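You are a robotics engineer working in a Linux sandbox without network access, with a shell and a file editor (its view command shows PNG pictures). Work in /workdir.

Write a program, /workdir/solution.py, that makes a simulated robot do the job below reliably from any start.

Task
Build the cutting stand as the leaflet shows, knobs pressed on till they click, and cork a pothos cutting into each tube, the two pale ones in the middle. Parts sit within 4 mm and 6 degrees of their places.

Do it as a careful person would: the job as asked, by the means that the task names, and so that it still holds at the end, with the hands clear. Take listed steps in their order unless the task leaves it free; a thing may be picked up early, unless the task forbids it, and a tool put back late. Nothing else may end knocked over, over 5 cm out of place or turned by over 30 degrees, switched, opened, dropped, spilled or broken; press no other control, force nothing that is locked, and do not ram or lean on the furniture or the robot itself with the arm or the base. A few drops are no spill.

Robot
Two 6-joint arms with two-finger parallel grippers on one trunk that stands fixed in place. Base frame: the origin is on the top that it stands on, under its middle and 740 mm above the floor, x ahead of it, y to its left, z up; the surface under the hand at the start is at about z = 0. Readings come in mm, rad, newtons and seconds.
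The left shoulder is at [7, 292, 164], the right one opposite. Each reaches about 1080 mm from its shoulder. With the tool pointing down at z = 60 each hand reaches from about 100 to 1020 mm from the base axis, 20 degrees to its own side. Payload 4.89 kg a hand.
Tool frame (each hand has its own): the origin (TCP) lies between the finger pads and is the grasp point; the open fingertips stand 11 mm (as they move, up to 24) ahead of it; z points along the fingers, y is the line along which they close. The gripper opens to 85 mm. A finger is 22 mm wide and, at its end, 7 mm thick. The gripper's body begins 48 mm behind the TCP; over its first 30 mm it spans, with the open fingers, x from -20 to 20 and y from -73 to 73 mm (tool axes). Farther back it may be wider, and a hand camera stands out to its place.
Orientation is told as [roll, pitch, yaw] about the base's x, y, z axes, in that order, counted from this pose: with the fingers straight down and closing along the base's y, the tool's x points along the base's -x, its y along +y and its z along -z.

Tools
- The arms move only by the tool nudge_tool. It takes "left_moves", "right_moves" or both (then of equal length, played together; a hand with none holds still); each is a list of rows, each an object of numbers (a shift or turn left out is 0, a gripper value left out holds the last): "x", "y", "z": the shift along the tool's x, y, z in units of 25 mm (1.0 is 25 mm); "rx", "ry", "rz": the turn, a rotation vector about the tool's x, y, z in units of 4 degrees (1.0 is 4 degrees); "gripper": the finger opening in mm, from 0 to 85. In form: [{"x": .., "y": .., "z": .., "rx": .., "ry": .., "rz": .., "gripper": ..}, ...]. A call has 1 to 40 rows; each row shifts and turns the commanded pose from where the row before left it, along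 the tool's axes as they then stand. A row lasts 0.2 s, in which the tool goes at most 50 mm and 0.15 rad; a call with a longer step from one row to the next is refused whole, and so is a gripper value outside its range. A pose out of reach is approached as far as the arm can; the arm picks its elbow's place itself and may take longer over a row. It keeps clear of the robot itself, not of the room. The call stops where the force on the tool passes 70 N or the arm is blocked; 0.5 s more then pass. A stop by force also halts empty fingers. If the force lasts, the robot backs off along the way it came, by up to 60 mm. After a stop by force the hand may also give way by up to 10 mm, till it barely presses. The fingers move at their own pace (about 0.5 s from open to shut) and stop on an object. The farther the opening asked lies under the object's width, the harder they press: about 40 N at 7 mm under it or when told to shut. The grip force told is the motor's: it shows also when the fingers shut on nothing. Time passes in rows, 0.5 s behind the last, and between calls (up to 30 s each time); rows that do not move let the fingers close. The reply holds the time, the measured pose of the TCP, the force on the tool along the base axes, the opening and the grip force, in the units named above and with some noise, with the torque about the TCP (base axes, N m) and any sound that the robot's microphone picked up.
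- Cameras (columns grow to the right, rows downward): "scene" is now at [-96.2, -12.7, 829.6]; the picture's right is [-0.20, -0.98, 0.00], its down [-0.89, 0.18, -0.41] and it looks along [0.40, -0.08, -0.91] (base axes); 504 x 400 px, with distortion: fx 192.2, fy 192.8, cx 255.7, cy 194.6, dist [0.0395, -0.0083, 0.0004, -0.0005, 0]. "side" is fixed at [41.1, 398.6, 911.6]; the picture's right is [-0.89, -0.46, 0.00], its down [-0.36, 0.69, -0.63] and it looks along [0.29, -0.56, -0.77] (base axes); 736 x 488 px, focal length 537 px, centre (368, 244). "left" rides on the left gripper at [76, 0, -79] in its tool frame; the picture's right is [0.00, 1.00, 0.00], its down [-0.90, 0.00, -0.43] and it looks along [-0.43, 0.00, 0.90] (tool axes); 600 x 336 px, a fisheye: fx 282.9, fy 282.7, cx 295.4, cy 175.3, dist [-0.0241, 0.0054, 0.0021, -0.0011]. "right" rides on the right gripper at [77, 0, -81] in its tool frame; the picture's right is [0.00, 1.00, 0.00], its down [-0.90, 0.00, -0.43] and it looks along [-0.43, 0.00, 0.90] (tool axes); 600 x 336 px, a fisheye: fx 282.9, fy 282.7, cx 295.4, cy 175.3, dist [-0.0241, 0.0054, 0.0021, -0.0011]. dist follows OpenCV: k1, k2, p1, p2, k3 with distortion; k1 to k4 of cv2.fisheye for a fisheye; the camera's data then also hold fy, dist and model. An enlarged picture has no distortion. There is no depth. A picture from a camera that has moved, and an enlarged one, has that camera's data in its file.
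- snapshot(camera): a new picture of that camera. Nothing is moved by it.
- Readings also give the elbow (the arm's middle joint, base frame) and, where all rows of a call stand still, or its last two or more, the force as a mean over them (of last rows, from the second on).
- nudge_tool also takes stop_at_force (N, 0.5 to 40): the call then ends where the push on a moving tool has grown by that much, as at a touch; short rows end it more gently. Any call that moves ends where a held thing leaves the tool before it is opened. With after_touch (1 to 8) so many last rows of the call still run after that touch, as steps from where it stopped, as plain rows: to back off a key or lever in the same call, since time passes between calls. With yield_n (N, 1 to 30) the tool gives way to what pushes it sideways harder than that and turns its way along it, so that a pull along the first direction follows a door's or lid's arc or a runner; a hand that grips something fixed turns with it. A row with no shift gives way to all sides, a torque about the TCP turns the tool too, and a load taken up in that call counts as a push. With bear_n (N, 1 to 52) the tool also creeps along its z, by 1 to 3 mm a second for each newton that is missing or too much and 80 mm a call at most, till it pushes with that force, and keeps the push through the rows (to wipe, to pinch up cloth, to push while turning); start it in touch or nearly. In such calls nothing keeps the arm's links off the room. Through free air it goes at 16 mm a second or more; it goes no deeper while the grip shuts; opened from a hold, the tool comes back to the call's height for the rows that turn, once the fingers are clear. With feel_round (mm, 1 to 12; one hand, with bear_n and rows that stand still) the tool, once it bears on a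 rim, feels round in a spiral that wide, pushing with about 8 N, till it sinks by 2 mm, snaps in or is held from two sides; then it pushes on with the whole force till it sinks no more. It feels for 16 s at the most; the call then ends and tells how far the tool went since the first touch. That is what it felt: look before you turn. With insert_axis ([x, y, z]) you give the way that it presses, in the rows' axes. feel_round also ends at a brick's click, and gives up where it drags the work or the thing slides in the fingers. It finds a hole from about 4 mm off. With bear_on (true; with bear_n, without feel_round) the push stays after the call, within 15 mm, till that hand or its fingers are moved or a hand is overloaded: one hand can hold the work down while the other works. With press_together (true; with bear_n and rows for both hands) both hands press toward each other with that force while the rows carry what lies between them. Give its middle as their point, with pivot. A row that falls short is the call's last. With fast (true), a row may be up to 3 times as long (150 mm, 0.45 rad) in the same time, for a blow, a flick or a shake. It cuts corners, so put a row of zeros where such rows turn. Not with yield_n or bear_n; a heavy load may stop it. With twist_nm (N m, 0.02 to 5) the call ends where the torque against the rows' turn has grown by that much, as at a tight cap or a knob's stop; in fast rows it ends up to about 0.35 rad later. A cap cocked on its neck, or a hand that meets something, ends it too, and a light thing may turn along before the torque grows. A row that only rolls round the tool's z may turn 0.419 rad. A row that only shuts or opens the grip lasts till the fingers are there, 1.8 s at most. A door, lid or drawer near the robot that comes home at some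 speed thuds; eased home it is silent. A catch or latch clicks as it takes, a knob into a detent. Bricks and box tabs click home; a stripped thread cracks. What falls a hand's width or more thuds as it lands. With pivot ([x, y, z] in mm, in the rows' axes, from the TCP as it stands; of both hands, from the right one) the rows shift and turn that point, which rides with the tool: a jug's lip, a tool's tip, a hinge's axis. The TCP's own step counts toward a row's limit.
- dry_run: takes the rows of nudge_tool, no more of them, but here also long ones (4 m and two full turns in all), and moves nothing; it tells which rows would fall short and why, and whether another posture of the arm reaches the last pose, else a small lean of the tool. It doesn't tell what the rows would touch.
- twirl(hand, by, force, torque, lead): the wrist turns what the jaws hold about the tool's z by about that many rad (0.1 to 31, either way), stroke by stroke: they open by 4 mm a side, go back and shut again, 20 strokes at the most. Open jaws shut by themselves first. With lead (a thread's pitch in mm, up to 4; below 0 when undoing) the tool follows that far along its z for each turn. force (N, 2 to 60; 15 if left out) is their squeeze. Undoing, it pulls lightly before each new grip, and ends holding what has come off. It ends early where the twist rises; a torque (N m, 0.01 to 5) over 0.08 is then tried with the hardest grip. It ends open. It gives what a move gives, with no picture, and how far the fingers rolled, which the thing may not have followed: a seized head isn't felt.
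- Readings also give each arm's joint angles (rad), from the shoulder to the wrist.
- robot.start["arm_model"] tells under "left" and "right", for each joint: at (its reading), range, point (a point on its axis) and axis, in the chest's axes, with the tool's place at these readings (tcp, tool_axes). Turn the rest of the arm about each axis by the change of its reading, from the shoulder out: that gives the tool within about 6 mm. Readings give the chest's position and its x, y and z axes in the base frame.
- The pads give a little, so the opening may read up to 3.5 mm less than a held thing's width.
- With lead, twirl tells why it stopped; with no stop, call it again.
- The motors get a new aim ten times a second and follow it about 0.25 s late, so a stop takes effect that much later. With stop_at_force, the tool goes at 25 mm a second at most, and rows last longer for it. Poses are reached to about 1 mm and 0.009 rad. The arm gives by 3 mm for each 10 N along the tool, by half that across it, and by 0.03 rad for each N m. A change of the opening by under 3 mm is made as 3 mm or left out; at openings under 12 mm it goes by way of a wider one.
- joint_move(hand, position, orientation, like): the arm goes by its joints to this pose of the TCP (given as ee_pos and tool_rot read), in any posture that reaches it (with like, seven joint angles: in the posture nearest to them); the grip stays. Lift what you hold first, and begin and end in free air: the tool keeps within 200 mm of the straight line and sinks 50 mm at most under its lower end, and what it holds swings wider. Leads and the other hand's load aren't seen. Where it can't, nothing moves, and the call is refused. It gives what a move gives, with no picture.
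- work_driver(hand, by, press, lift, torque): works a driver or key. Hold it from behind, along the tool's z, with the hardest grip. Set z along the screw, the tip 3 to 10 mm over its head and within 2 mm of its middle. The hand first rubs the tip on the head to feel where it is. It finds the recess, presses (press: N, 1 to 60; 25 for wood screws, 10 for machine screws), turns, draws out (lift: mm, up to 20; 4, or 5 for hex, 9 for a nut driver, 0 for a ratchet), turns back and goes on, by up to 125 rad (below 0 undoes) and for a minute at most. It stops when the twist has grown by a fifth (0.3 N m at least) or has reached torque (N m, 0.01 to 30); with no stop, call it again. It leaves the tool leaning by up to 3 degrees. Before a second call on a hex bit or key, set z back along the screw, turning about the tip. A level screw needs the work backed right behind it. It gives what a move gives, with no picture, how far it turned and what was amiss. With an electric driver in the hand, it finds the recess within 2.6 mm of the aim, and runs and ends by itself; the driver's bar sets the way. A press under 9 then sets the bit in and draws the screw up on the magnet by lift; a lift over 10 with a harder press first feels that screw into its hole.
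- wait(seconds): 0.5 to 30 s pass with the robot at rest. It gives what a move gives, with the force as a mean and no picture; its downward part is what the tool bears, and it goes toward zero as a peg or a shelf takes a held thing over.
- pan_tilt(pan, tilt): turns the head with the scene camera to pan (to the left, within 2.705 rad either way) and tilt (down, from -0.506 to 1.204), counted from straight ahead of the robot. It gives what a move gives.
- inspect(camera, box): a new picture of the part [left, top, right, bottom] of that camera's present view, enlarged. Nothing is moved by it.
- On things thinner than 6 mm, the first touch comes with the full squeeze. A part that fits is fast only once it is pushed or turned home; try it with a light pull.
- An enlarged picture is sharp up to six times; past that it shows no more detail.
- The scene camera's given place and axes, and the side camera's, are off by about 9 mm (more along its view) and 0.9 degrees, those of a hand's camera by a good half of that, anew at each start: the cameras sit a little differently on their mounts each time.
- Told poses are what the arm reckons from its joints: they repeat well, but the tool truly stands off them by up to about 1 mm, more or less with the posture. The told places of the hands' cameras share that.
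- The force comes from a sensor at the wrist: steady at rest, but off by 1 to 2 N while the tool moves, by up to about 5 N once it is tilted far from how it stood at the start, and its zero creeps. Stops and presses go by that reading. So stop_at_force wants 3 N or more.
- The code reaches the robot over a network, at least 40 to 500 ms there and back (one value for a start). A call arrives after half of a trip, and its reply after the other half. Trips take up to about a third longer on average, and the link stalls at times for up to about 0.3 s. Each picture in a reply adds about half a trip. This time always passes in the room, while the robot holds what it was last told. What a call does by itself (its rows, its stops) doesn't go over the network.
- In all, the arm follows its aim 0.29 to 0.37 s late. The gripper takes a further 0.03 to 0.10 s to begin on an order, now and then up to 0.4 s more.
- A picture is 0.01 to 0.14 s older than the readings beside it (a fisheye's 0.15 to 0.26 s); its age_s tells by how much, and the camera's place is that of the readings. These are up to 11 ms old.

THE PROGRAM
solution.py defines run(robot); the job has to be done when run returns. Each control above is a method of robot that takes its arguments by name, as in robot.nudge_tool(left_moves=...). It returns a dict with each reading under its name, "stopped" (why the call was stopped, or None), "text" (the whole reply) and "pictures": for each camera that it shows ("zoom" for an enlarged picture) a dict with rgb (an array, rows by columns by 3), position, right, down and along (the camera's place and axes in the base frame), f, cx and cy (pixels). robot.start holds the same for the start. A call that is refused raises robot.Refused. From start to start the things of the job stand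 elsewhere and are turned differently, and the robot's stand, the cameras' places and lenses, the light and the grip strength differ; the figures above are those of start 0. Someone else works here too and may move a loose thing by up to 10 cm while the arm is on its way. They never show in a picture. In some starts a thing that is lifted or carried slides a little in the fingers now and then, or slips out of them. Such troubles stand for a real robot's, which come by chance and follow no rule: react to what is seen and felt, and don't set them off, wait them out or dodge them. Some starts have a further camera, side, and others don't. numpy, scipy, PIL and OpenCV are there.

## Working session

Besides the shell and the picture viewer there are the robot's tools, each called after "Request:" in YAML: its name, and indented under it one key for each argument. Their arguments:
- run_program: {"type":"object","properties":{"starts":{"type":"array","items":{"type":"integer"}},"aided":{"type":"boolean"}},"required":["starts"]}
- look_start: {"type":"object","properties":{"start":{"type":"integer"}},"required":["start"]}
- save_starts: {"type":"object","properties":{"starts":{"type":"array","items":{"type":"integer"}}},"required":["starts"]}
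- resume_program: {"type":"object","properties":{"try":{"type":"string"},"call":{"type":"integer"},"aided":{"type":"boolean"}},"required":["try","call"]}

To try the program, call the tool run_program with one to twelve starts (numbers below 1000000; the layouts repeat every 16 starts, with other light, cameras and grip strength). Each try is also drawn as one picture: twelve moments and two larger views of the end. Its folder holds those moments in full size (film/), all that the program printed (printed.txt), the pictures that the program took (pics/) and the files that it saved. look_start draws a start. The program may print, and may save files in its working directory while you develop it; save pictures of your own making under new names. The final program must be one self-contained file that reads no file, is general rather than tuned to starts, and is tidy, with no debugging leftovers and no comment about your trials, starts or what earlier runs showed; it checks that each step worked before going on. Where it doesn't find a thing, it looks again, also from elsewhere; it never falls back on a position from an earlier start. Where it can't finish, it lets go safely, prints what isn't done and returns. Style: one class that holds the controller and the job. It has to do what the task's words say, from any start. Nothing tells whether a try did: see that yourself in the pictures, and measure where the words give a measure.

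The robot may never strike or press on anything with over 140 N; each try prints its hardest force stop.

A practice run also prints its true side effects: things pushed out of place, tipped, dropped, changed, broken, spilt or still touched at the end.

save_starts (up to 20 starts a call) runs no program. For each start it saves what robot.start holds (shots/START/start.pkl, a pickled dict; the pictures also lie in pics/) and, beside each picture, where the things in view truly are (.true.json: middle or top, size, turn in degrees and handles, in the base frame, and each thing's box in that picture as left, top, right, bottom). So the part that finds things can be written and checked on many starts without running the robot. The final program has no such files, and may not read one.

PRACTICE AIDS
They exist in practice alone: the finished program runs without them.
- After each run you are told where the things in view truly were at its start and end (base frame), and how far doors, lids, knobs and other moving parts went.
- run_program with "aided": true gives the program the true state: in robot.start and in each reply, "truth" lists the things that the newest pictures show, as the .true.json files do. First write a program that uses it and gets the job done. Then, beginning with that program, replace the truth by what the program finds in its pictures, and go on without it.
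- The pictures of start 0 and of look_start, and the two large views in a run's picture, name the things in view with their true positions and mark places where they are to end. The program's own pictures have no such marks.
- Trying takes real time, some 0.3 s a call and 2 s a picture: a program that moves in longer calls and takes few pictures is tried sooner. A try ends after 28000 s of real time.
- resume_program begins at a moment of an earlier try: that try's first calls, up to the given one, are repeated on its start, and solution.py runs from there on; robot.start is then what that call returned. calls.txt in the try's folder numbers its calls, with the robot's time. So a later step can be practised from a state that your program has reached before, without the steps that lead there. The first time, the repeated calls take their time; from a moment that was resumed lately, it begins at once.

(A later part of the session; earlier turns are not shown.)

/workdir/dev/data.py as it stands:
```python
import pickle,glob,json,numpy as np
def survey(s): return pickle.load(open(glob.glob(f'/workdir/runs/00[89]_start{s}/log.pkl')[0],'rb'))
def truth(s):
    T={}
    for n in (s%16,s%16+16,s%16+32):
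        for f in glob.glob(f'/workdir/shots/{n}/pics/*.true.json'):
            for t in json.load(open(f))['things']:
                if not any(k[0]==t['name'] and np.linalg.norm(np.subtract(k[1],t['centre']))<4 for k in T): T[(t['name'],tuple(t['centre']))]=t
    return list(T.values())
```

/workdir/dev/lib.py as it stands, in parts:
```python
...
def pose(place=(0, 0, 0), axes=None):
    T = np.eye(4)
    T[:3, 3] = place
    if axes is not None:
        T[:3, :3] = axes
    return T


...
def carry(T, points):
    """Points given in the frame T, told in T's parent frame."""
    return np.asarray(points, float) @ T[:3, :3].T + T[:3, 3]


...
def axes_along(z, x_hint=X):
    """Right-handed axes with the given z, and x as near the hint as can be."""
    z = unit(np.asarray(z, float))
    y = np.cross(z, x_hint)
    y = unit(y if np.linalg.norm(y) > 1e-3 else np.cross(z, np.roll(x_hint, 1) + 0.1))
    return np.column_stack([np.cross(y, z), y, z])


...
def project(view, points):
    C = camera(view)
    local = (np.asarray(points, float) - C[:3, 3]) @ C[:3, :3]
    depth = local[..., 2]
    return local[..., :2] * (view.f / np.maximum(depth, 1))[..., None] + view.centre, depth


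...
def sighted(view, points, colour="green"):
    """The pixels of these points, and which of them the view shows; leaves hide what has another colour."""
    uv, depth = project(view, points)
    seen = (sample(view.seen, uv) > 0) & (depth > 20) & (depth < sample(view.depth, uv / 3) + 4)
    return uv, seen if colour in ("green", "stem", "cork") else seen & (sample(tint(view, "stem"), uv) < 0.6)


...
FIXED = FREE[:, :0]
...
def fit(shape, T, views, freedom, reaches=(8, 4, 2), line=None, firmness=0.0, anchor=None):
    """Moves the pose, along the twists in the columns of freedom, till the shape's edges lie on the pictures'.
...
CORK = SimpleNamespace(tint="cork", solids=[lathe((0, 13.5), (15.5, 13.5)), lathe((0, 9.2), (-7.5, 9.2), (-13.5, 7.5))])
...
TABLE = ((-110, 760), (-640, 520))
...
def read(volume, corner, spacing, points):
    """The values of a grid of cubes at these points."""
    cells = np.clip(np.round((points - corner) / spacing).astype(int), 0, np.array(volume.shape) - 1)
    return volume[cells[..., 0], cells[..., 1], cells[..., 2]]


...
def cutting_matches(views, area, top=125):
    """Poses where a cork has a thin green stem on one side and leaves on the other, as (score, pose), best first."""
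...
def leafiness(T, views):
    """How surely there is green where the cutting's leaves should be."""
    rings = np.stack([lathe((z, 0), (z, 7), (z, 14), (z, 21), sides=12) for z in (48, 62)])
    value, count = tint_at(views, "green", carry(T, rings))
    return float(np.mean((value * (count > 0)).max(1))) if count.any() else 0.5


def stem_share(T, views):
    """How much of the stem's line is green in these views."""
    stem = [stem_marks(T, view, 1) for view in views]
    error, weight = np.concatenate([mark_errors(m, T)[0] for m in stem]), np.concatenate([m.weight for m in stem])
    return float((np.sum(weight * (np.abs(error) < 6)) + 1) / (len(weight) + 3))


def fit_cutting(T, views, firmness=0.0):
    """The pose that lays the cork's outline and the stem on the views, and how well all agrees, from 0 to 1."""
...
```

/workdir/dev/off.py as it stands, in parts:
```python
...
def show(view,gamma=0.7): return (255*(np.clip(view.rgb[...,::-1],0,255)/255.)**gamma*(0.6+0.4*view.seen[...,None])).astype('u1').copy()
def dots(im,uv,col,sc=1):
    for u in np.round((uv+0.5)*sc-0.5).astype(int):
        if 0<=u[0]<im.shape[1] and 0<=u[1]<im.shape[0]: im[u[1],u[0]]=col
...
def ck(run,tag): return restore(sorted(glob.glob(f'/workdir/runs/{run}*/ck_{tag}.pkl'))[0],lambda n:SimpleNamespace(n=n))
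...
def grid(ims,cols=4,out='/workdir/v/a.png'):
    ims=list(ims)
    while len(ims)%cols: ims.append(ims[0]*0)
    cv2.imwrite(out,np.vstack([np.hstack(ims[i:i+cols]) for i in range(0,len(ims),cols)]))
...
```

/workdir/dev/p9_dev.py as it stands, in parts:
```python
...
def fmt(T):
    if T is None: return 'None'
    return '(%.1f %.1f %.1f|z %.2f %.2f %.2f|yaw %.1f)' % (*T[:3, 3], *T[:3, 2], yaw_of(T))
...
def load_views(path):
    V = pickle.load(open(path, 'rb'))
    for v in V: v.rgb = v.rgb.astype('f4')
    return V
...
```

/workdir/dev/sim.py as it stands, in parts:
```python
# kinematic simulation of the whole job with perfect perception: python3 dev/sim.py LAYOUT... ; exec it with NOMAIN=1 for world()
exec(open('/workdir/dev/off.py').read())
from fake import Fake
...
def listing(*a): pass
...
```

```bash
cd /workdir; sed -n 330,650p dev/p7_job.py; cat dev/p8_run.py dev/p9_dev.py dev/off.py
```

```text
        self.rest[hand], thing.T = self.joints(hand), tool @ before
        veil(own, self.screens())
        views = self.look_at(other(hand), thing, 3, [own])
        middle, fits = carry(thing.T, 8 * Z) if thing.sort == "cutting" else carry(tool, 14 * Z), []
        for degrees in (0, -14, 14, -28, 28, -44, 44, -60, 60, -78, 78):
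            T = pose(middle, turn(tool[:3, 1], degrees)) @ pose(-middle) @ thing.T
            if thing.sort in ("cutting", "tube"):
                fits.append((fit_stem if thing.sort == "cutting" else fit_tube)(T, views))
            else:
                fits.append(fit(thing.kind.shape, T, views, FREE, (10, 6, 3, 2), firmness=2.0))
        T, share = max(fits, key=lambda found: found[1] - apart(found[0], thing.T)[1] / 500)
        log('  see hold', len(views), round(share, 2), np.round(twist_between(before, np.linalg.inv(tool) @ T) * (1, 1, 1, 57, 57, 57), 1), [(round(s, 2), round(apart(F, thing.T)[1])) for F, s in fits])
        self.rest[hand], thing.T = rest, None
        if len(views) < 2 or share < (0.35 if thing.sort == "cutting" else 0.5):
            return None
        self.note_hold(hand, thing, np.linalg.inv(tool) @ T)
        end = thing.kind.balls[:, 2].min() * Z
        return np.linalg.norm(carry(thing.held, end) - carry(before, end))

    def set_down(self, hand, thing, way):
        """Lays the held thing on a free part of the top; failing that, on what lies below it."""
        spots, merit = self.free_spots(thing, self.tool(hand)[:3, 3] * (0.5, 0.3, 0) + 150 * X)
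        grasp = np.linalg.inv(thing.held)
        lies = [T for rest in thing.kind.rests for T in sorted(rest @ thing.kind.rolls, key=lambda T: (T @ grasp)[2, 2])[:2]]
        places = (spots[:, None] @ np.stack(lies)).reshape(-1, 4, 4)
        merit = np.tile(np.repeat(merit, len(lies)) + self.outlook(thing, places), 3)
        places = np.concatenate([shifted(places, above * Z) for above in (0, 8, 22)])
        puts, room = self.put_ease(hand, thing, thing.held, way, places, 45)
        merit += room - 2 * puts[:, 2, 2] - places[:, 2, 3] / 10 - 99 * (room < -5)
        merit -= 0.05 * np.abs(joints_for(self.arms[hand], puts)[0] - self.joints(hand)).sum(1)
        for best in np.argsort(-merit)[:min(20, np.sum(room > -5)):4]:
            if len(self.load[hand]) and self.bring(hand, thing, shifted(puts[best], 45 * Z)):
                self.slide(hand, shifted(puts[best], -2 * Z), 25, stop_at_force=4)
                self.note(thing, places[best])
                self.release(hand, way.opening)
                log('  set down', thing.name, fmt(thing.T))
        if len(self.load[hand]):
            self.let_go(hand, way.opening)
            self.forget(thing, self.tool(hand)[:3, 3] * (1, 1, 0))

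    def let_go(self, hand, opening):
        """Lowers what the hand holds till it touches, and opens the fingers."""
        self.slide(hand, shifted(self.aim[hand], -self.aim[hand][2, 3] * Z), 25, stop_at_force=4)
        self.release(hand, opening)

    # ------------------------------------------------------------ fitting

    def track_stand(self, hand, view, close):
        """Whether the view agrees with the stand's place; a close view from above also corrects it."""
        guide = next((rail for rail in self.all_of("rail") if rail.on is self.plinth), self.plinth)
        veil(view, self.screens([guide.name]) + ball_blocks(self.tool(hand), self.load[hand], 4))
        T, share = fit(guide.kind.shape, guide.T, [view], ON_TOP, (4, 2, 2), firmness=100.0)
        log('  track', guide.name, round(share, 2), np.round(twist_between(guide.T, T)[[0, 1, 5]] * (1, 1, 57.3), 2))
        if share > 0.5 and close:
            self.note(self.plinth, T @ np.linalg.inv(guide.T) @ self.plinth.T)
        return share < 0 or share > 0.3 and apart(T, guide.T)[0] < 2

    def hover(self, hand, thing, way, seat):
        """Brings the held thing over its seat. Gives the pose that it is to have on the plinth, or None."""
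        height, places = thing.kind.entry + HOVER, seat @ thing.kind.rolls
        puts, room = self.put_ease(hand, thing, thing.held, way, self.plinth.T @ places, height, -1.5)
        turning = np.abs(joints_for(self.arms[hand], shifted(puts, height * Z))[0] - self.joints(hand)).sum(1)
        if not np.any(room > -5): log('  no put')
        for best in np.argsort(0.2 * np.sqrt(turning) - room)[:min(3, np.sum(room > -5))]:
            if len(self.load[hand]) and self.bring(hand, thing, shifted(puts[best], height * Z)):
                return places[best]
        return None

    def let_down(self, hand, thing, put, feel):
        """Lowers the held thing till the tool is at put; it may feel round on a rim. Returns whether it is home."""
        soft = thing.sort == "cutting"
        self.park(other(hand))
        for above in (8, 4):
            self.slide(hand, shifted(put, (thing.kind.entry + above) * Z), 40, stop_at_force=8)
            if above > 4:
                log('  bias', np.round((self.tool(hand) - self.aim[hand])[:3, 3], 1))
                self.aim[hand][:3, 3] = self.tool(hand)[:3, 3]
        for _ in range(3):
            down = self.aim[hand][2, 3] - put[2, 3] + (1.5 if soft else 9)
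            met = self.slide(hand, shifted(self.aim[hand], -down * Z), 10 if down < 40 else 25, stop_at_force=4 if soft else 8)
            short = self.tool(hand)[2, 3] - put[2, 3]
            log('  left to go', round(short, 1), np.round((self.tool(hand) - put)[:2, 3], 1))
            if short < {"cutting": 12.5, "knob": 7, "tube": 11}.get(thing.sort, 3.5):
                return bool(met) or soft
            if not (feel and self.holds(hand)):
                break
            self.send(hand, [self.aim[hand]] * 2, bear_n=10, feel_round=5, insert_axis=(-self.aim[hand][2, :3]).tolist())
            if self.tool(hand)[2, 3] - put[2, 3] > short - 2:
                break
        return False

    def insert(self, hand, thing, way, seat):
        """Sets the held thing into its seat on the plinth and lets go; if it doesn't go home, it is laid aside."""
        hold_known, stand_known, misses = thing.sort != "cutting", False, 0
        for _ in range(7):
            place = self.hover(hand, thing, way, seat) if misses < 3 else None
            if place is None:
                break
            view = self.shoot(hand)
            log('  HOLD', thing.name, self.robot.n, np.round(thing.held[:3].ravel(), 4).tolist())
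            if not self.track_stand(hand, view, thing.kind.entry < 50) and not stand_known:
                self.follow(other(hand), self.plinth)
                stand_known = True
                continue
            moved = 0 if hold_known else self.see_hold(hand, thing, view)
            put = self.plinth.T @ place @ np.linalg.inv(thing.held)
            if moved is None and thing.sort == "cutting" and thing.tries < 4:
                self.failures.append((hand, put))
                misses += 1
                continue
            if moved and moved > 6:
                continue
            # An upright that sits askew in the fingers would tip over while it is felt round: it is looked at first.
            feel = thing.sort != "cutting" and (thing.sort != "upright" or misses > 0)
            if self.let_down(hand, thing, put, feel) or not self.holds(hand):
                self.note(thing, self.plinth.T @ place, self.plinth)
                self.release(hand, way.opening)
                break
            self.slide(hand, shifted(self.aim[hand], (put[2, 3] + thing.kind.entry + HOVER - self.aim[hand][2, 3]) * Z), 40)
            if self.still_held(hand, thing):
                self.failures.append((hand, put))
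                self.follow(other(hand), self.plinth)
            hold_known, misses = False, misses + 1
        if len(self.load[hand]):
            self.set_down(hand, thing, way)

    def press(self, hand, point, force):
        """Presses down on the point with the fingertips. Returns how much higher it was met; None if out of reach."""
        opening, tips = 13, pose((0, 0, -fingertip(13)))
        poses = np.stack([pose(point, turn(Z, yaw) @ FINGERS_DOWN) @ tips for yaw in ALL_ROUND])
        room = self.room_at(hand, shifted(poses, 3 * Z), hand_balls(opening), self.obstacles_for(hand))
        best = np.argmax(np.minimum(room, 20) - np.abs(joints_for(self.arms[hand], poses)[0] - self.joints(hand)).sum(1))
        if room[best] < 3 or not self.travel(hand, shifted(poses[best], 30 * Z), opening):
            return None
        self.slide(hand, shifted(poses[best], -6 * Z), 25, stop_at_force=4)
        met = self.tool(hand)[2, 3] - poses[best][2, 3]
        log('  touch', round(met, 1))
        if force and -4 < met < 12:
            self.slide(hand, shifted(poses[best], -22 * Z), 10, stop_at_force=force)
            self.slide(hand, shifted(poses[best], 6 * Z), 25)
            self.slide(hand, shifted(poses[best], -6 * Z), 15, stop_at_force=4)
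            met = self.tool(hand)[2, 3] - poses[best][2, 3]
            log('  pressed', round(met, 1))
        self.slide(hand, shifted(poses[best], 40 * Z), 80)
        return met

    def looks_seated(self, thing, views):
        """Whether the views show the thing in its seat; a single view of a cork tells that only if it is from the side."""
        if thing.sort == "cutting":
            T, share = fit_corked(thing.T, views)
            share *= len(views) > 1 or angle_between(thing.T[:3, 3] - views[0].told[:3, 3], -Z) > 65
        else:
            T, share = fit(thing.kind.shape, thing.T, views, FREE, (5, 3, 2), firmness=5.0)
        log('  seated', thing.name, len(views), round(share, 2), np.round(twist_between(thing.T, T) * (1, 1, 1, 57, 57, 57), 1))
        return share > (0.5 if len(views) < 2 else 0.3) and apart(T, thing.T)[0] < 3.5

    def seated(self, hand, thing):
        """Whether the thing sits in its seat: a knob is pressed and felt, a tube is felt, the rest are looked at."""
        if thing.sort in ("knob", "tube"):
            top = carry(thing.T, (22.5 if thing.sort == "knob" else 145) * Z)
            met = self.press(hand, top, 40 if thing.sort == "knob" else 0)
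            if thing.sort == "knob" and self.clicks <= sum(knob.on is self.plinth for knob in self.all_of("knob")) - 1:
                log('  no click')
                met = self.press(hand, top, 40)
            return met is None or abs(met) < 2.5
        views = [self.shoot(hand, [thing.name])]
        return self.looks_seated(thing, views) or self.looks_seated(thing, self.look_at(hand, thing, 3, views))

    # ------------------------------------------------------------ the job

    def best_plan(self, things, seat=None):
        """Chooses among the things, looks closely at the chosen one and plans its grasp. Gives both."""
        plans = [(thing, self.plan(thing, seat)) for thing in things]
        thing, plan = max(plans, key=lambda pair: (pair[1].score if pair[1] else -9) - 0.3 * pair[0].tries)
        self.rest = plan.rest if plan else self.rests_for(thing.T[:3, 3])[0]
        if thing is self.examined:
            return thing, plan
        hand = plan.hand if plan else nearer_hand(thing.T[:3, 3])
        if not self.examine(hand, thing):
            return None, None
        plan = self.plan(thing, seat, [hand])
        return thing, plan if plan and plan.score > 1 + (seat is not None) else self.plan(thing, seat)

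    def cuttings_near(self, blocks, distance):
        """The loose cuttings that lie over these blocks or within this distance of them."""
        balls = KINDS["cutting"].balls
        return [cutting for cutting in self.unfitted("cutting") if not cutting.on and gap(
            carry(cutting.T, balls[:, :3]) - np.outer((0, 20, 40), Z)[:, None], balls[:, 3], blocks).min() < distance]

    def move_aside(self, things):
        """Lays one of the things on a free part of the top; if it is hard to take, makes room or pushes it into the open."""
        thing, plan = self.best_plan(things)
        log('ASIDE', thing and thing.name, plan and round(plan.score, 2))
        if thing is None:
            return
        if not (thing.on or plan and plan.score > -0.5):
            at = np.abs(carry(np.linalg.inv(self.holder.T), middle_of(thing.kind.shape, thing.T))) - (150, 35, 0)
            beside_holder = (3 < at[:2].max() or at[2] > 35) and at[:2].max() < 80
            if beside_holder and self.holder.tries < 4 and self.shove(self.helpful_slides(thing)):
                return
        if plan and (thing.on or plan.score > -0.5 or thing.tries % 2 == 0):
            if self.pick(thing, plan):
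                self.set_down(plan.hand, thing, plan.way)
        elif thing.on:
            thing.tries += 1
        else:
            self.push(thing)

    def hindering(self, thing, seat):
        """The other loose cuttings that make the thing harder to take, or to set into the seat if one is given."""
        def score(without):
            kept = {cutting.name: self.blocks.pop(cutting.name) for cutting in without}
            plan = self.plan(thing, seat)
            self.blocks.update(kept)
            return plan.score if plan else -9

        places = self.blocks[thing.name] + self.blocks[self.plinth.name] * (seat is not None)
        near = [cutting for cutting in self.cuttings_near(places, 90) if cutting is not thing and cutting.tries < 4]
        free = score(near) if near else 0
        if free < -8:
            return [cutting for cutting in self.cuttings_near(self.blocks[thing.name], 20)
                    if cutting is not thing and cutting.tries < 4]
        return [cutting for cutting in near if score([c for c in near if c is not cutting]) < free - 0.7]

    def make_way(self, thing, seat=None):
        """Helps a thing that can't go straight to its seat: it is laid aside, or a cutting that hinders it."""
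        self.move_aside(self.hindering(thing, seat) + [thing] * (thing.sort == "cutting") or [thing])

    def fitted(self, sort, seat):
        """The thing of this sort that is known to sit in this seat, or None."""
        return next((thing for thing in self.all_of(sort) if thing.on is self.plinth
                     and np.linalg.norm((thing.T - self.plinth.T @ seat)[:3, 3]) < 10), None)

    def install(self, sort, seat, shade):
        """Does one step of the leaflet. Returns whether it is done."""
        hand, tried = nearer_hand(carry(self.plinth.T, seat[:3, 3])), False
        for turns in range(16):
            self.recover()
            thing = self.fitted(sort, seat)
            if thing and self.seated(hand, thing):
                return True
            if thing:
                self.examined = None
                self.examine(hand, thing)
                continue
            if turns > 13 or not self.search(sort, lambda: self.fitted(sort, seat) or self.unfitted(sort, shade)):
                break
            if tried and sort == "cutting" and not self.install("tube", shifted(seat, -145 * Z), None):
                break
            things, tried = sorted(self.unfitted(sort, shade), key=lambda thing: thing.on is self.rack), False
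            stuck = [thing for thing in things if thing.on and thing.on.sort == "tube"]
            thing, plan = self.best_plan(things[:1] if sort == "tube" else stuck or things, seat)
            if thing is None or thing.on is self.plinth:
                continue
            if not (plan and (plan.score > 0.5 or thing.tries or sort != "cutting")):
                self.make_way(thing, seat)
            elif self.pick(thing, plan):
                hand, tried = plan.hand, True
                self.insert(hand, thing, plan.way, seat)
        return False

    def take_stock(self):
        """Finds all the parts."""
        self.survey()
        for thing in self.all_of("knob", "cutting"):
            if not thing.sure and not thing.on:
                self.examine(nearer_hand(thing.T[:3, 3]), thing)
        self.search("cutting", lambda: len(self.all_of("cutting")) == 4, 8)
        self.blocks["unseen"] = []

    def clear_parts(self):
        """Takes the cuttings off the parts that they lie on."""
        for _ in range(10):
            self.recover()
            parts = [b for thing in self.all_of("plinth", "rail", "upright", "knob") for b in self.blocks[thing.name]]
            lying = self.cuttings_near(parts, 5)
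            if not lying and len(self.all_of("upright", "knob")) < 4:
                lying = [cutting for cutting in self.unfitted("cutting") if cutting.T[2, 3] > 24 and not cutting.on]
            lying = [cutting for cutting in lying if cutting.tries < 4]
            if lying:
                self.make_way(max(lying, key=lambda cutting: cutting.T[2, 3] - 5 * cutting.tries))

    def check_cuttings(self, steps):
        """Looks the cuttings over and corks any again that isn't home. Gives the steps that stay undone."""
        corks = np.array([carry(self.plinth.T @ seat, 8 * Z) for _, seat, _ in steps])
        views = self.look(nearer_hand(corks[0]), corks, 3, 260, [cutting.name for cutting in self.all_of("cutting")])
        home = [(step, self.fitted(*step[:2])) for step in steps]
        doubtful = [step for step, cutting in home if not (cutting and self.looks_seated(cutting, views))]
        return [step for step in doubtful if not self.install(*step)]

    def put_holder_back(self):
        """Slides the holder back to where it stood, if it was slid aside."""
        self.rest = dict(FOLDED)
        for _ in range(4):
            if np.linalg.norm(self.holder_shift) > 20:
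                self.shove([(share, -share * self.holder_shift) for share in (1, 0.8, 0.5)])

    def work(self):
        """Does the whole job, leaves both hands empty and clear, and prints what isn't done."""
        undone = list(STEPS)
        try:
            self.take_stock()
            listing(self); checkpoint(self, 'stock')
            self.clear_parts()
            checkpoint(self, 'clear')
            while undone and (log('STEP', 13 - len(undone)) or self.install(*undone[0]) or undone[0][0] == "cutting"):
                undone.pop(0)
                checkpoint(self, f's{12 - len(undone)}')
            self.put_holder_back()
            undone = undone or self.check_cuttings(STEPS[-4:])
        except (self.robot.Refused, ArithmeticError, LookupError, ValueError) as trouble:
            print("The job was broken off:", trouble)
        for hand in HANDS:
            if len(self.load[hand]):
                self.let_go(hand, min(self.width(hand) + 15, 85))
        for hand in HANDS:
            self.park(hand)
        for sort, seat, shade in undone:
            print(f"Not done: the {shade + ' ' if shade else ''}{sort}, {seat[0, 3]:.0f} mm from the plinth's middle.")


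def run(robot):
    CuttingStand(robot).work()


# ---------------------------------------------------------------- DEV ONLY
import pickle, sys, time, os, json, traceback
LOG = None
def log(*a):
    LOG.write(' '.join(map(str, a)) + '\n'); LOG.flush()
def fmt(T):
    if T is None: return 'None'
    return '(%.1f %.1f %.1f|z %.2f %.2f %.2f|yaw %.1f)' % (*T[:3, 3], *T[:3, 2], yaw_of(T))
class Rec:
    chaos = None
    def __init__(s, robot, n0):
        s.r, s.n, s.start, s.Refused, s.out = robot, n0, robot.start, robot.Refused, open('replies.pkl', 'wb')
    def __getattr__(s, name):
        def call(**k):
            if name == 'nudge_tool' and s.chaos: s.chaos(k)
            rep = getattr(s.r, name)(**k); s.n += 1
            pickle.dump((s.n, name, k, rep), s.out); s.out.flush()
            if name == 'nudge_tool':
                h = 'left' if 'left_moves' in k else 'right'
                o = {a: b for a, b in k.items() if 'moves' not in a}
                if o or rep['stopped'] or 'sound' in rep['text'] or 'click' in rep['text'] or 'gripper' in k[h + '_moves'][0] and len(k[h + '_moves']) == 1:
                    extra = [l for l in rep['text'].split('\n') if not l.startswith(('left_', 'right_', 'time_s', 'chest', 'head pan')) and 'joints allow' not in l]
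                    log(f'   #{s.n}', h[0], len(k[h + '_moves']), o, rep[h + '_ee_pos'], 'F', rep[h + '_wrist_force'], 'w', rep[h + '_grip_width'], rep[h + '_finger_force'], ' / '.join(extra).replace("the force on the tool changed by as much as was asked; the commanded pose now lies on the row's line, as far along as the tool got", 'FORCE')[:330])
            return rep
        return call
def save_views(views, tag):
    pickle.dump([SimpleNamespace(**{**v.__dict__, 'rgb': v.rgb.astype('f2'), 'maps': {}}) for v in views], open(f'views_{tag}.pkl', 'wb'))
def load_views(path):
    V = pickle.load(open(path, 'rb'))
    for v in V: v.rgb = v.rgb.astype('f4')
    return V
def listing(job):
    for t in job.things:
        if t.sort != 'tube': log('  *', t.name, t.shade or '', fmt(t.T), t.on.name if t.on else '')
def checkpoint(job, tag):
    pickle.dump((job.robot.n, {k: (next(v) if k == 'numbers' else v) for k, v in job.__dict__.items() if k != 'robot' and not callable(v)}), open(f'ck_{tag}.pkl', 'wb'))
    log('CHECKPOINT', tag, 'call', job.robot.n, 't', job.state['time_s'])
def restore(path, robot):
    n, d = pickle.load(open(path, 'rb'))
    job = CuttingStand.__new__(CuttingStand); job.__dict__.update(d); job.robot = robot(n)
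    job.__dict__.setdefault('bumps', {h: [] for h in HANDS}); job.__dict__.setdefault('lost', []); job.__dict__.setdefault('holder_shift', np.zeros(3))
    job.last_seen = {k: v if isinstance(v := job.last_seen.get(k, []), list) else [v] for k in KINDS}
    job.blocks.setdefault('guard', guard_blocks(job.arms.values()))
    job.numbers = itertools.count(job.numbers)
    for t in job.things: t.kind = KINDS[t.sort]
    return job
def run(robot):
    global LOG
    LOG = open('log.txt', 'w'); t0 = time.time()
    env = dict(globals()); env['robot'] = robot
    try:
        exec(compile(open('/workdir/dev/script.py').read(), 'script', 'exec'), env)
    except Exception:
        log(traceback.format_exc()); print(traceback.format_exc()[-900:])
    log('real', round(time.time() - t0))
def chaos(job, todo):
    # todo: {sort: [fraction of the travel at which the fingers open for a moment, or None, ...]}
    def hook(k):
        h = 'left' if 'left_moves' in k else 'right'; rows = k[h + '_moves']
        held = [t for t in job.things if t.T is None]
        if len(k) == 1 and len(rows) > 7 and len(job.load[h]) and held and todo.get(held[0].sort):
            f = todo[held[0].sort].pop(0)
            if f is not None:
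                i = int(f * (len(rows) - 5)); log('  CHAOS', held[0].name, i, len(rows))
                rows[i]['gripper'] = job.width(h) + 12; rows[i + 4]['gripper'] = job.opening[h]
    job.robot.chaos = hook
def go_on(job, done):
    # runs work() from a checkpoint after so many steps
    job.take_stock = lambda: None
    if done >= 0: job.clear_parts = lambda: None
    left = [max(done, 0)]; install = job.install
    def skip(*step):
        left[0] -= 1
        return left[0] >= 0 or install(*step)
    job.install = skip
    job.work()
# offline preamble: loads the built program
import sys; sys.path.insert(0,'/workdir/dev')
exec(compile(open('/workdir/solution.py').read(),'/workdir/solution.py','exec'))
from mont import mont
from data import *
LOG=sys.stdout
def show(view,gamma=0.7): return (255*(np.clip(view.rgb[...,::-1],0,255)/255.)**gamma*(0.6+0.4*view.seen[...,None])).astype('u1').copy()
def dots(im,uv,col,sc=1):
    for u in np.round((uv+0.5)*sc-0.5).astype(int):
        if 0<=u[0]<im.shape[1] and 0<=u[1]<im.shape[0]: im[u[1],u[0]]=col
def replies(run):
    out=[]; f=open(sorted(glob.glob(f'/workdir/runs/{run}*/replies.pkl'))[0],'rb')
    try:
        while 1: out.append(pickle.load(f))
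    except EOFError: return out
def ck(run,tag): return restore(sorted(glob.glob(f'/workdir/runs/{run}*/ck_{tag}.pkl'))[0],lambda n:SimpleNamespace(n=n))
def reshoot(job,R,n,without=()):
    i=[k for k,e in enumerate(R) if e[0]==n][0]; _,name,k,rep=R[i]
    j=max(q for q in range(i) if R[q][1]=='nudge_tool'); job.state=R[j][3]; job.aim={h:job.tool(h) for h in HANDS}
    job.robot=SimpleNamespace(inspect=lambda **kw:rep,n=n); return job.shoot(k['camera'],without)
def shots(R,a,b): return [n for n,name,k,r in R if name=='inspect' and a<=n<=b]
def tr(R,n,word): return [(t['centre'],t['yaw'],t['tilt']) for e in R if e[0]==n for t in e[3].get('truth',[]) if word in t['name']]
def draw(im,v,shape,T,col=(0,255,0)):
    dots(im,project(v,outline(shape,T,v,3)[0])[0],col); return im
def pic(R,n,size=450):
    r=[e for e in R if e[0]==n][0][3]; im=r['pictures']['zoom']['rgb'][...,::-1].copy()
    im=(255*(im/255.)**0.7).astype('u1'); cv2.putText(im,str(n),(10,30),0,1,(0,0,255),2); return cv2.resize(im,(size,size),interpolation=cv2.INTER_AREA)
def grid(ims,cols=4,out='/workdir/v/a.png'):
    ims=list(ims)
    while len(ims)%cols: ims.append(ims[0]*0)
    cv2.imwrite(out,np.vstack([np.hstack(ims[i:i+cols]) for i in range(0,len(ims),cols)]))
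class End(Exception): pass
class Replay:
    """feeds recorded replies after call n; raises End after call `until`"""
    class Refused(Exception): pass
    def __init__(s,R,n,until=1e9): s.R={e[0]:e for e in R}; s.n=n; s.until=until
    def __getattr__(s,name):
        def call(**k):
            if s.n+1>s.until or s.n+1 not in s.R: raise End(name,k)
            s.n+=1; e=s.R[s.n]
            if e[1]!=name or set(e[2])!=set(k): raise End('differs',s.n,name,e[1])
            return e[3]
        return call
def replay(run,tag,until=1e9):
    R=replies(run); job=ck(run,tag); job.robot=Replay(R,job.robot.n,until); return job,R
```

```bash
cd /workdir; cat > /tmp/a.py <<'E'
exec(open('/workdir/dev/off.py').read())
V=load_views('/workdir/runs/046_start57/views_survey.pkl')
job=ck('046_start57','stock')
listing(job)
print(len(V))
M=cutting_matches(V,TABLE)
print(len(M))
for i,(s,T) in enumerate(M[:45]):
    if np.linalg.norm(T[:2,3]-(390,-380))<130 or i<8:
        F,sh=fit_cutting(T,V)
        print(i,round(s,3),fmt(T),'->',fmt(F),round(sh,2))
for t in truth(9): 
    if 'cutting' in t['name']: print(t)
E
python /tmp/a.py; grep -n "discover cutting\|search" runs/046_start57/log.txt | cut -c1-330 | head -50
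```

```text
  * holder 0  (316.6 -257.8 0.0|z 0.00 0.00 1.00|yaw 0.1) 
  * rack 1  (328.2 236.7 0.0|z 0.00 0.00 1.00|yaw 172.6) 
  * plinth 2  (327.3 -16.4 0.0|z 0.00 0.00 1.00|yaw 86.8) 
  * rail 7  (180.4 -23.0 0.0|z 0.00 0.00 1.00|yaw 99.1) 
  * upright 8  (431.0 -51.7 9.0|z -0.00 -1.00 0.00|yaw -90.3) 
  * upright 9  (439.4 44.9 9.0|z 0.04 1.00 0.00|yaw 87.5) 
  * knob 10  (95.0 -107.8 0.0|z 0.00 0.00 1.00|yaw 0.1) 
  * knob 11  (97.0 224.3 0.0|z 0.00 0.00 1.00|yaw 0.0) 
  * cutting 12 pale (397.0 -342.2 13.9|z -0.97 0.21 0.12|yaw -12.4) 
  * cutting 13 dark (291.8 -381.9 14.5|z 0.99 -0.07 0.15|yaw 175.9) 
  * cutting 14 pale (280.2 -257.5 102.0|z 0.01 -0.00 1.00|yaw 144.8) holder 0
23
112
0 1.071 (396.9 -340.8 17.6|z -0.96 0.26 0.15|yaw 70.4) -> (396.2 -342.0 14.0|z -0.97 0.21 0.12|yaw 73.8) 0.89
1 0.971 (289.0 -381.7 17.6|z 0.99 -0.09 0.14|yaw 72.3) -> (291.8 -381.9 14.5|z 0.99 -0.07 0.15|yaw 72.4) 0.87
2 0.445 (285.8 -244.5 105.0|z 0.05 0.17 0.98|yaw -0.5) -> (281.8 -247.2 101.1|z 0.03 0.12 0.99|yaw -0.3) 0.43
3 0.384 (385.1 -411.5 12.6|z 0.96 -0.18 -0.22|yaw 65.4) -> (382.1 -406.4 13.9|z 0.93 -0.34 -0.16|yaw 59.9) 0.28
4 0.328 (396.6 -329.1 34.9|z -0.85 0.38 0.37|yaw 49.3) -> (397.0 -342.2 13.9|z -0.97 0.21 0.12|yaw 71.4) 0.93
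5 0.31 (390.1 -408.2 30.2|z -0.69 0.72 -0.05|yaw 43.5) -> (388.6 -408.1 14.8|z -0.65 0.60 -0.47|yaw 45.4) 0.11
6 0.303 (397.0 -357.8 6.0|z -1.00 -0.06 0.02|yaw -86.5) -> (396.6 -342.1 13.8|z -0.97 0.21 0.12|yaw -100.2) 0.91
7 0.298 (280.1 -267.4 105.1|z -0.03 -0.20 0.98|yaw -0.3) -> (278.4 -265.5 98.8|z -0.04 -0.28 0.96|yaw -0.6) 0.35
8 0.267 (334.3 -284.6 14.7|z -0.09 -0.46 -0.88|yaw -2.5) -> (333.5 -277.2 9.6|z -0.05 -0.27 -0.96|yaw -1.5) 0.1
9 0.234 (295.3 -370.2 34.7|z 0.90 0.05 0.42|yaw -14.8) -> (291.8 -381.9 14.5|z 0.99 -0.07 0.15|yaw -37.8) 0.87
12 0.194 (295.2 -399.0 6.0|z 0.94 -0.33 0.00|yaw 70.8) -> (291.8 -381.9 14.6|z 0.99 -0.07 0.15|yaw 85.6) 0.87
13 0.178 (308.9 -278.6 14.4|z 0.36 -0.46 -0.82|yaw 10.6) -> (308.3 -276.0 9.4|z 0.37 -0.42 -0.83|yaw 10.9) 0.24
15 0.158 (358.9 -285.0 14.7|z -0.31 -0.33 -0.89|yaw -6.5) -> (359.1 -277.6 8.2|z -0.25 -0.20 -0.95|yaw -5.1) 0.05
18 0.141 (320.3 -284.7 86.0|z 0.58 -0.45 -0.68|yaw 21.5) -> (326.0 -279.2 90.6|z 0.74 -0.37 -0.57|yaw 30.9) 0.19
22 0.12 (312.3 -287.7 41.0|z -0.76 0.55 0.35|yaw 44.4) -> (312.6 -286.1 47.1|z -0.92 0.20 0.32|yaw 65.5) 0.06
35 0.095 (391.7 -262.5 13.8|z 0.78 0.16 -0.61|yaw -17.6) -> (394.7 -281.3 2.8|z 0.81 0.16 -0.57|yaw -19.1) 0.03
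38 0.092 (397.4 -279.5 82.6|z 0.86 -0.18 0.48|yaw 30.7) -> (394.5 -279.9 84.7|z 0.88 -0.34 0.33|yaw 36.3) 0.1
40 0.091 (397.8 -268.0 99.9|z 0.73 -0.01 0.69|yaw 0.8) -> (399.2 -269.2 89.2|z 0.82 0.05 0.58|yaw -0.6) 0.11
42 0.088 (380.1 -256.6 99.7|z 0.63 0.19 0.75|yaw -11.2) -> (374.4 -246.6 98.1|z 0.72 0.19 0.67|yaw -14.3) 0.07
43 0.085 (359.0 -262.6 14.8|z -0.33 0.20 -0.92|yaw 4.3) -> (357.1 -278.1 7.5|z -0.28 -0.16 -0.95|yaw 3.9) 0.05
44 0.083 (374.1 -279.5 14.3|z 0.62 -0.16 -0.76|yaw 9.6) -> (378.0 -280.3 3.8|z 0.69 0.09 -0.71|yaw 11.0) 0.06
{'name': 'dark pothos cutting', 'centre': [296.0, -382.0, 14.0], 'size': [61.0, 39.0, 189.0], 'yaw': -85.0, 'tilt': 83, 'foot_top_z': [-34.0, 62.0], 'box': [325, 186, 366, 197]}
{'name': 'pale pothos cutting', 'centre': [275.0, -257.0, 101.0], 'size': [50.0, 53.0, 179.0], 'yaw': 179.0, 'tilt': 0, 'foot_top_z': [12.0, 191.0], 'box': [358, 164, 381, 198]}
{'name': 'pale pothos cutting', 'centre': [395.0, -347.0, 12.0], 'size': [50.0, 53.0, 179.0], 'yaw': -103.0, 'tilt': 84, 'foot_top_z': [-30.0, 54.0]}
{'name': 'dark pothos cutting', 'centre': [387.0, -408.0, 14.0], 'size': [61.0, 39.0, 189.0], 'yaw': 61.0, 'tilt': 84, 'foot_top_z': [-32.0, 59.0], 'box': [296, 173, 329, 191]}
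{'name': 'cutting stand leaflet', 'centre': [583.0, 6.0, 133.0], 'size': [420.0, 193.0, 265.0], 'yaw': -91.0, 'tilt': 0, 'foot_top_z': [0.0, 265.0], 'box': [108, 246, 273, 419]}
{'name': 'cutting holder', 'centre': [316.0, -257.0, 51.0], 'size': [70.0, 300.0, 102.0], 'yaw': -90.0, 'tilt': 0, 'foot_top_z': [0.0, 102.0], 'box': [377, 198, 420, 204]}
12:  discover cutting [(0.93, '(397.0 -342.2 13.9|z -0.97 0.21 0.12|yaw 71.4)'), (0.87, '(291.8 -381.9 14.5|z 0.99 -0.07 0.15|yaw -37.8)'), (0.78, '(280.2 -257.5 102.0|z 0.01 -0.00 1.00|yaw 0.1)')]
13:  search cutting [-89. 329.  18.]
14:  discover cutting []
15:  search cutting [ -92. -485.   18.]
16:  discover cutting []
17:  search cutting [ 643. -574.   18.]
18:  discover cutting []
19:  search cutting [612. 245.  18.]
20:  discover cutting []
21:  search cutting [ -84. -380.   18.]
22:  discover cutting []
23:  search cutting [-68. -10.  18.]
24:  discover cutting []
25:  search cutting [ 344. -367.   18.]
34:  discover cutting []
35:  search cutting [-58. 486.  18.]
44:  discover cutting []
95:  search upright [452. 310.  18.]
359:  search cutting [-89. 329.  18.]
360:  discover cutting []
361:  search cutting [ -92. -485.   18.]
362:  discover cutting []
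363:  search cutting [612. 245.  18.]
364:  discover cutting []
365:  search cutting [-76.  24.  18.]
370:  discover cutting []
371:  search cutting [ 636. -553.   18.]
372:  discover cutting []
373:  search cutting [-63. 491.  18.]
374:  discover cutting []
375:  search cutting [ -94. -396.   18.]
376:  discover cutting []
377:  search cutting [310. 329.  18.]
378:  discover cutting []
379:  search cutting [ 641. -257.   18.]
380:  discover cutting []
381:  search cutting [ 328. -341.   18.]
390:  discover cutting [(0.82, '(388.6 -400.2 14.5|z 0.76 -0.64 0.11|yaw 48.1)')]
```

```bash
cd /workdir; cat > /tmp/a.py <<'E'
exec(open('/workdir/dev/off.py').read())
V=load_views('/workdir/runs/046_start57/views_survey.pkl')
T0=pose((388.6,-400.2,14.5),axes_along(np.array([0.76,-0.64,0.11]),Z))
T1=pose((382.1,-406.4,13.9),axes_along(np.array([0.93,-0.34,-0.16]),Z))
T2=pose((386,-406,14),axes_along(np.array([0.87,-0.48,0.1]),Z))
for T in (T0,T1,T2):
    F,sh=fit_cutting(T,V); print(fmt(F),sh, stem_share(F,V), leafiness(F,V), fit(CORK,F,V,FIXED,[2])[1])
ims=[]
for i,v in enumerate(V):
    uv,seen=sighted(v,np.array([[388,-405,14.]]))
    u=uv[0]
    if 0<u[0]<600 and 0<u[1]<600:
        im=show(v)
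        dots(im,project(v,carry(T2,np.outer(np.arange(-88,0,6),Z)))[0],(0,0,255))
        im=cv2.copyMakeBorder(im,120,120,120,120,cv2.BORDER_CONSTANT)
        c=im[int(u[1]):int(u[1])+240,int(u[0]):int(u[0])+240]
        c=cv2.resize(c,(480,480)); cv2.putText(c,str(i)+' '+str(seen[0]),(5,20),0,0.7,(0,0,255),2); ims.append(c)
grid(ims,3)
E
python /tmp/a.py; sed -n 25,44p runs/046_start57/log.txt | cut -c1-250
```

```text
(383.0 -404.5 13.2|z 0.81 -0.58 0.09|yaw 140.2) 0.31193777918815613 0.17517641186714172 1.0 0.6097560975609756
(382.3 -406.4 14.2|z 0.95 -0.32 -0.04|yaw -23.1) 0.3128525912761688 0.18038395047187805 1.0 0.5392156862745098
(383.0 -404.6 13.2|z 0.81 -0.58 0.09|yaw 151.8) 0.31289350986480713 0.1747692972421646 1.0 0.6176470588235294
  search cutting [ 344. -367.   18.]
    heights [(0.18, 1), (0.11, 9), (0.17, 14)]
    corked 0.17 0.57 0.5
    heights [(0.13, 1), (0.23, 9), (0.27, 13)]
    corked 0.27 0.21 1.0
    heights [(0.06, -2), (0.05, 8), (0.06, 12)]
    corked 0.06 0.85 0.34
    heights [(0.08, -2), (0.07, 9), (0.12, 15)]
    corked 0.12 0.67 0.0
  discover cutting []
  search cutting [-58. 486.  18.]
    heights [(0.18, 1), (0.11, 9), (0.17, 14)]
    corked 0.17 0.57 0.5
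    heights [(0.13, 1), (0.23, 9), (0.27, 13)]
    corked 0.27 0.21 1.0
    heights [(0.06, -2), (0.05, 8), (0.06, 12)]
    corked 0.06 0.85 0.34
    heights [(0.08, -2), (0.07, 9), (0.12, 15)]
    corked 0.12 0.67 0.0
  discover cutting []
```

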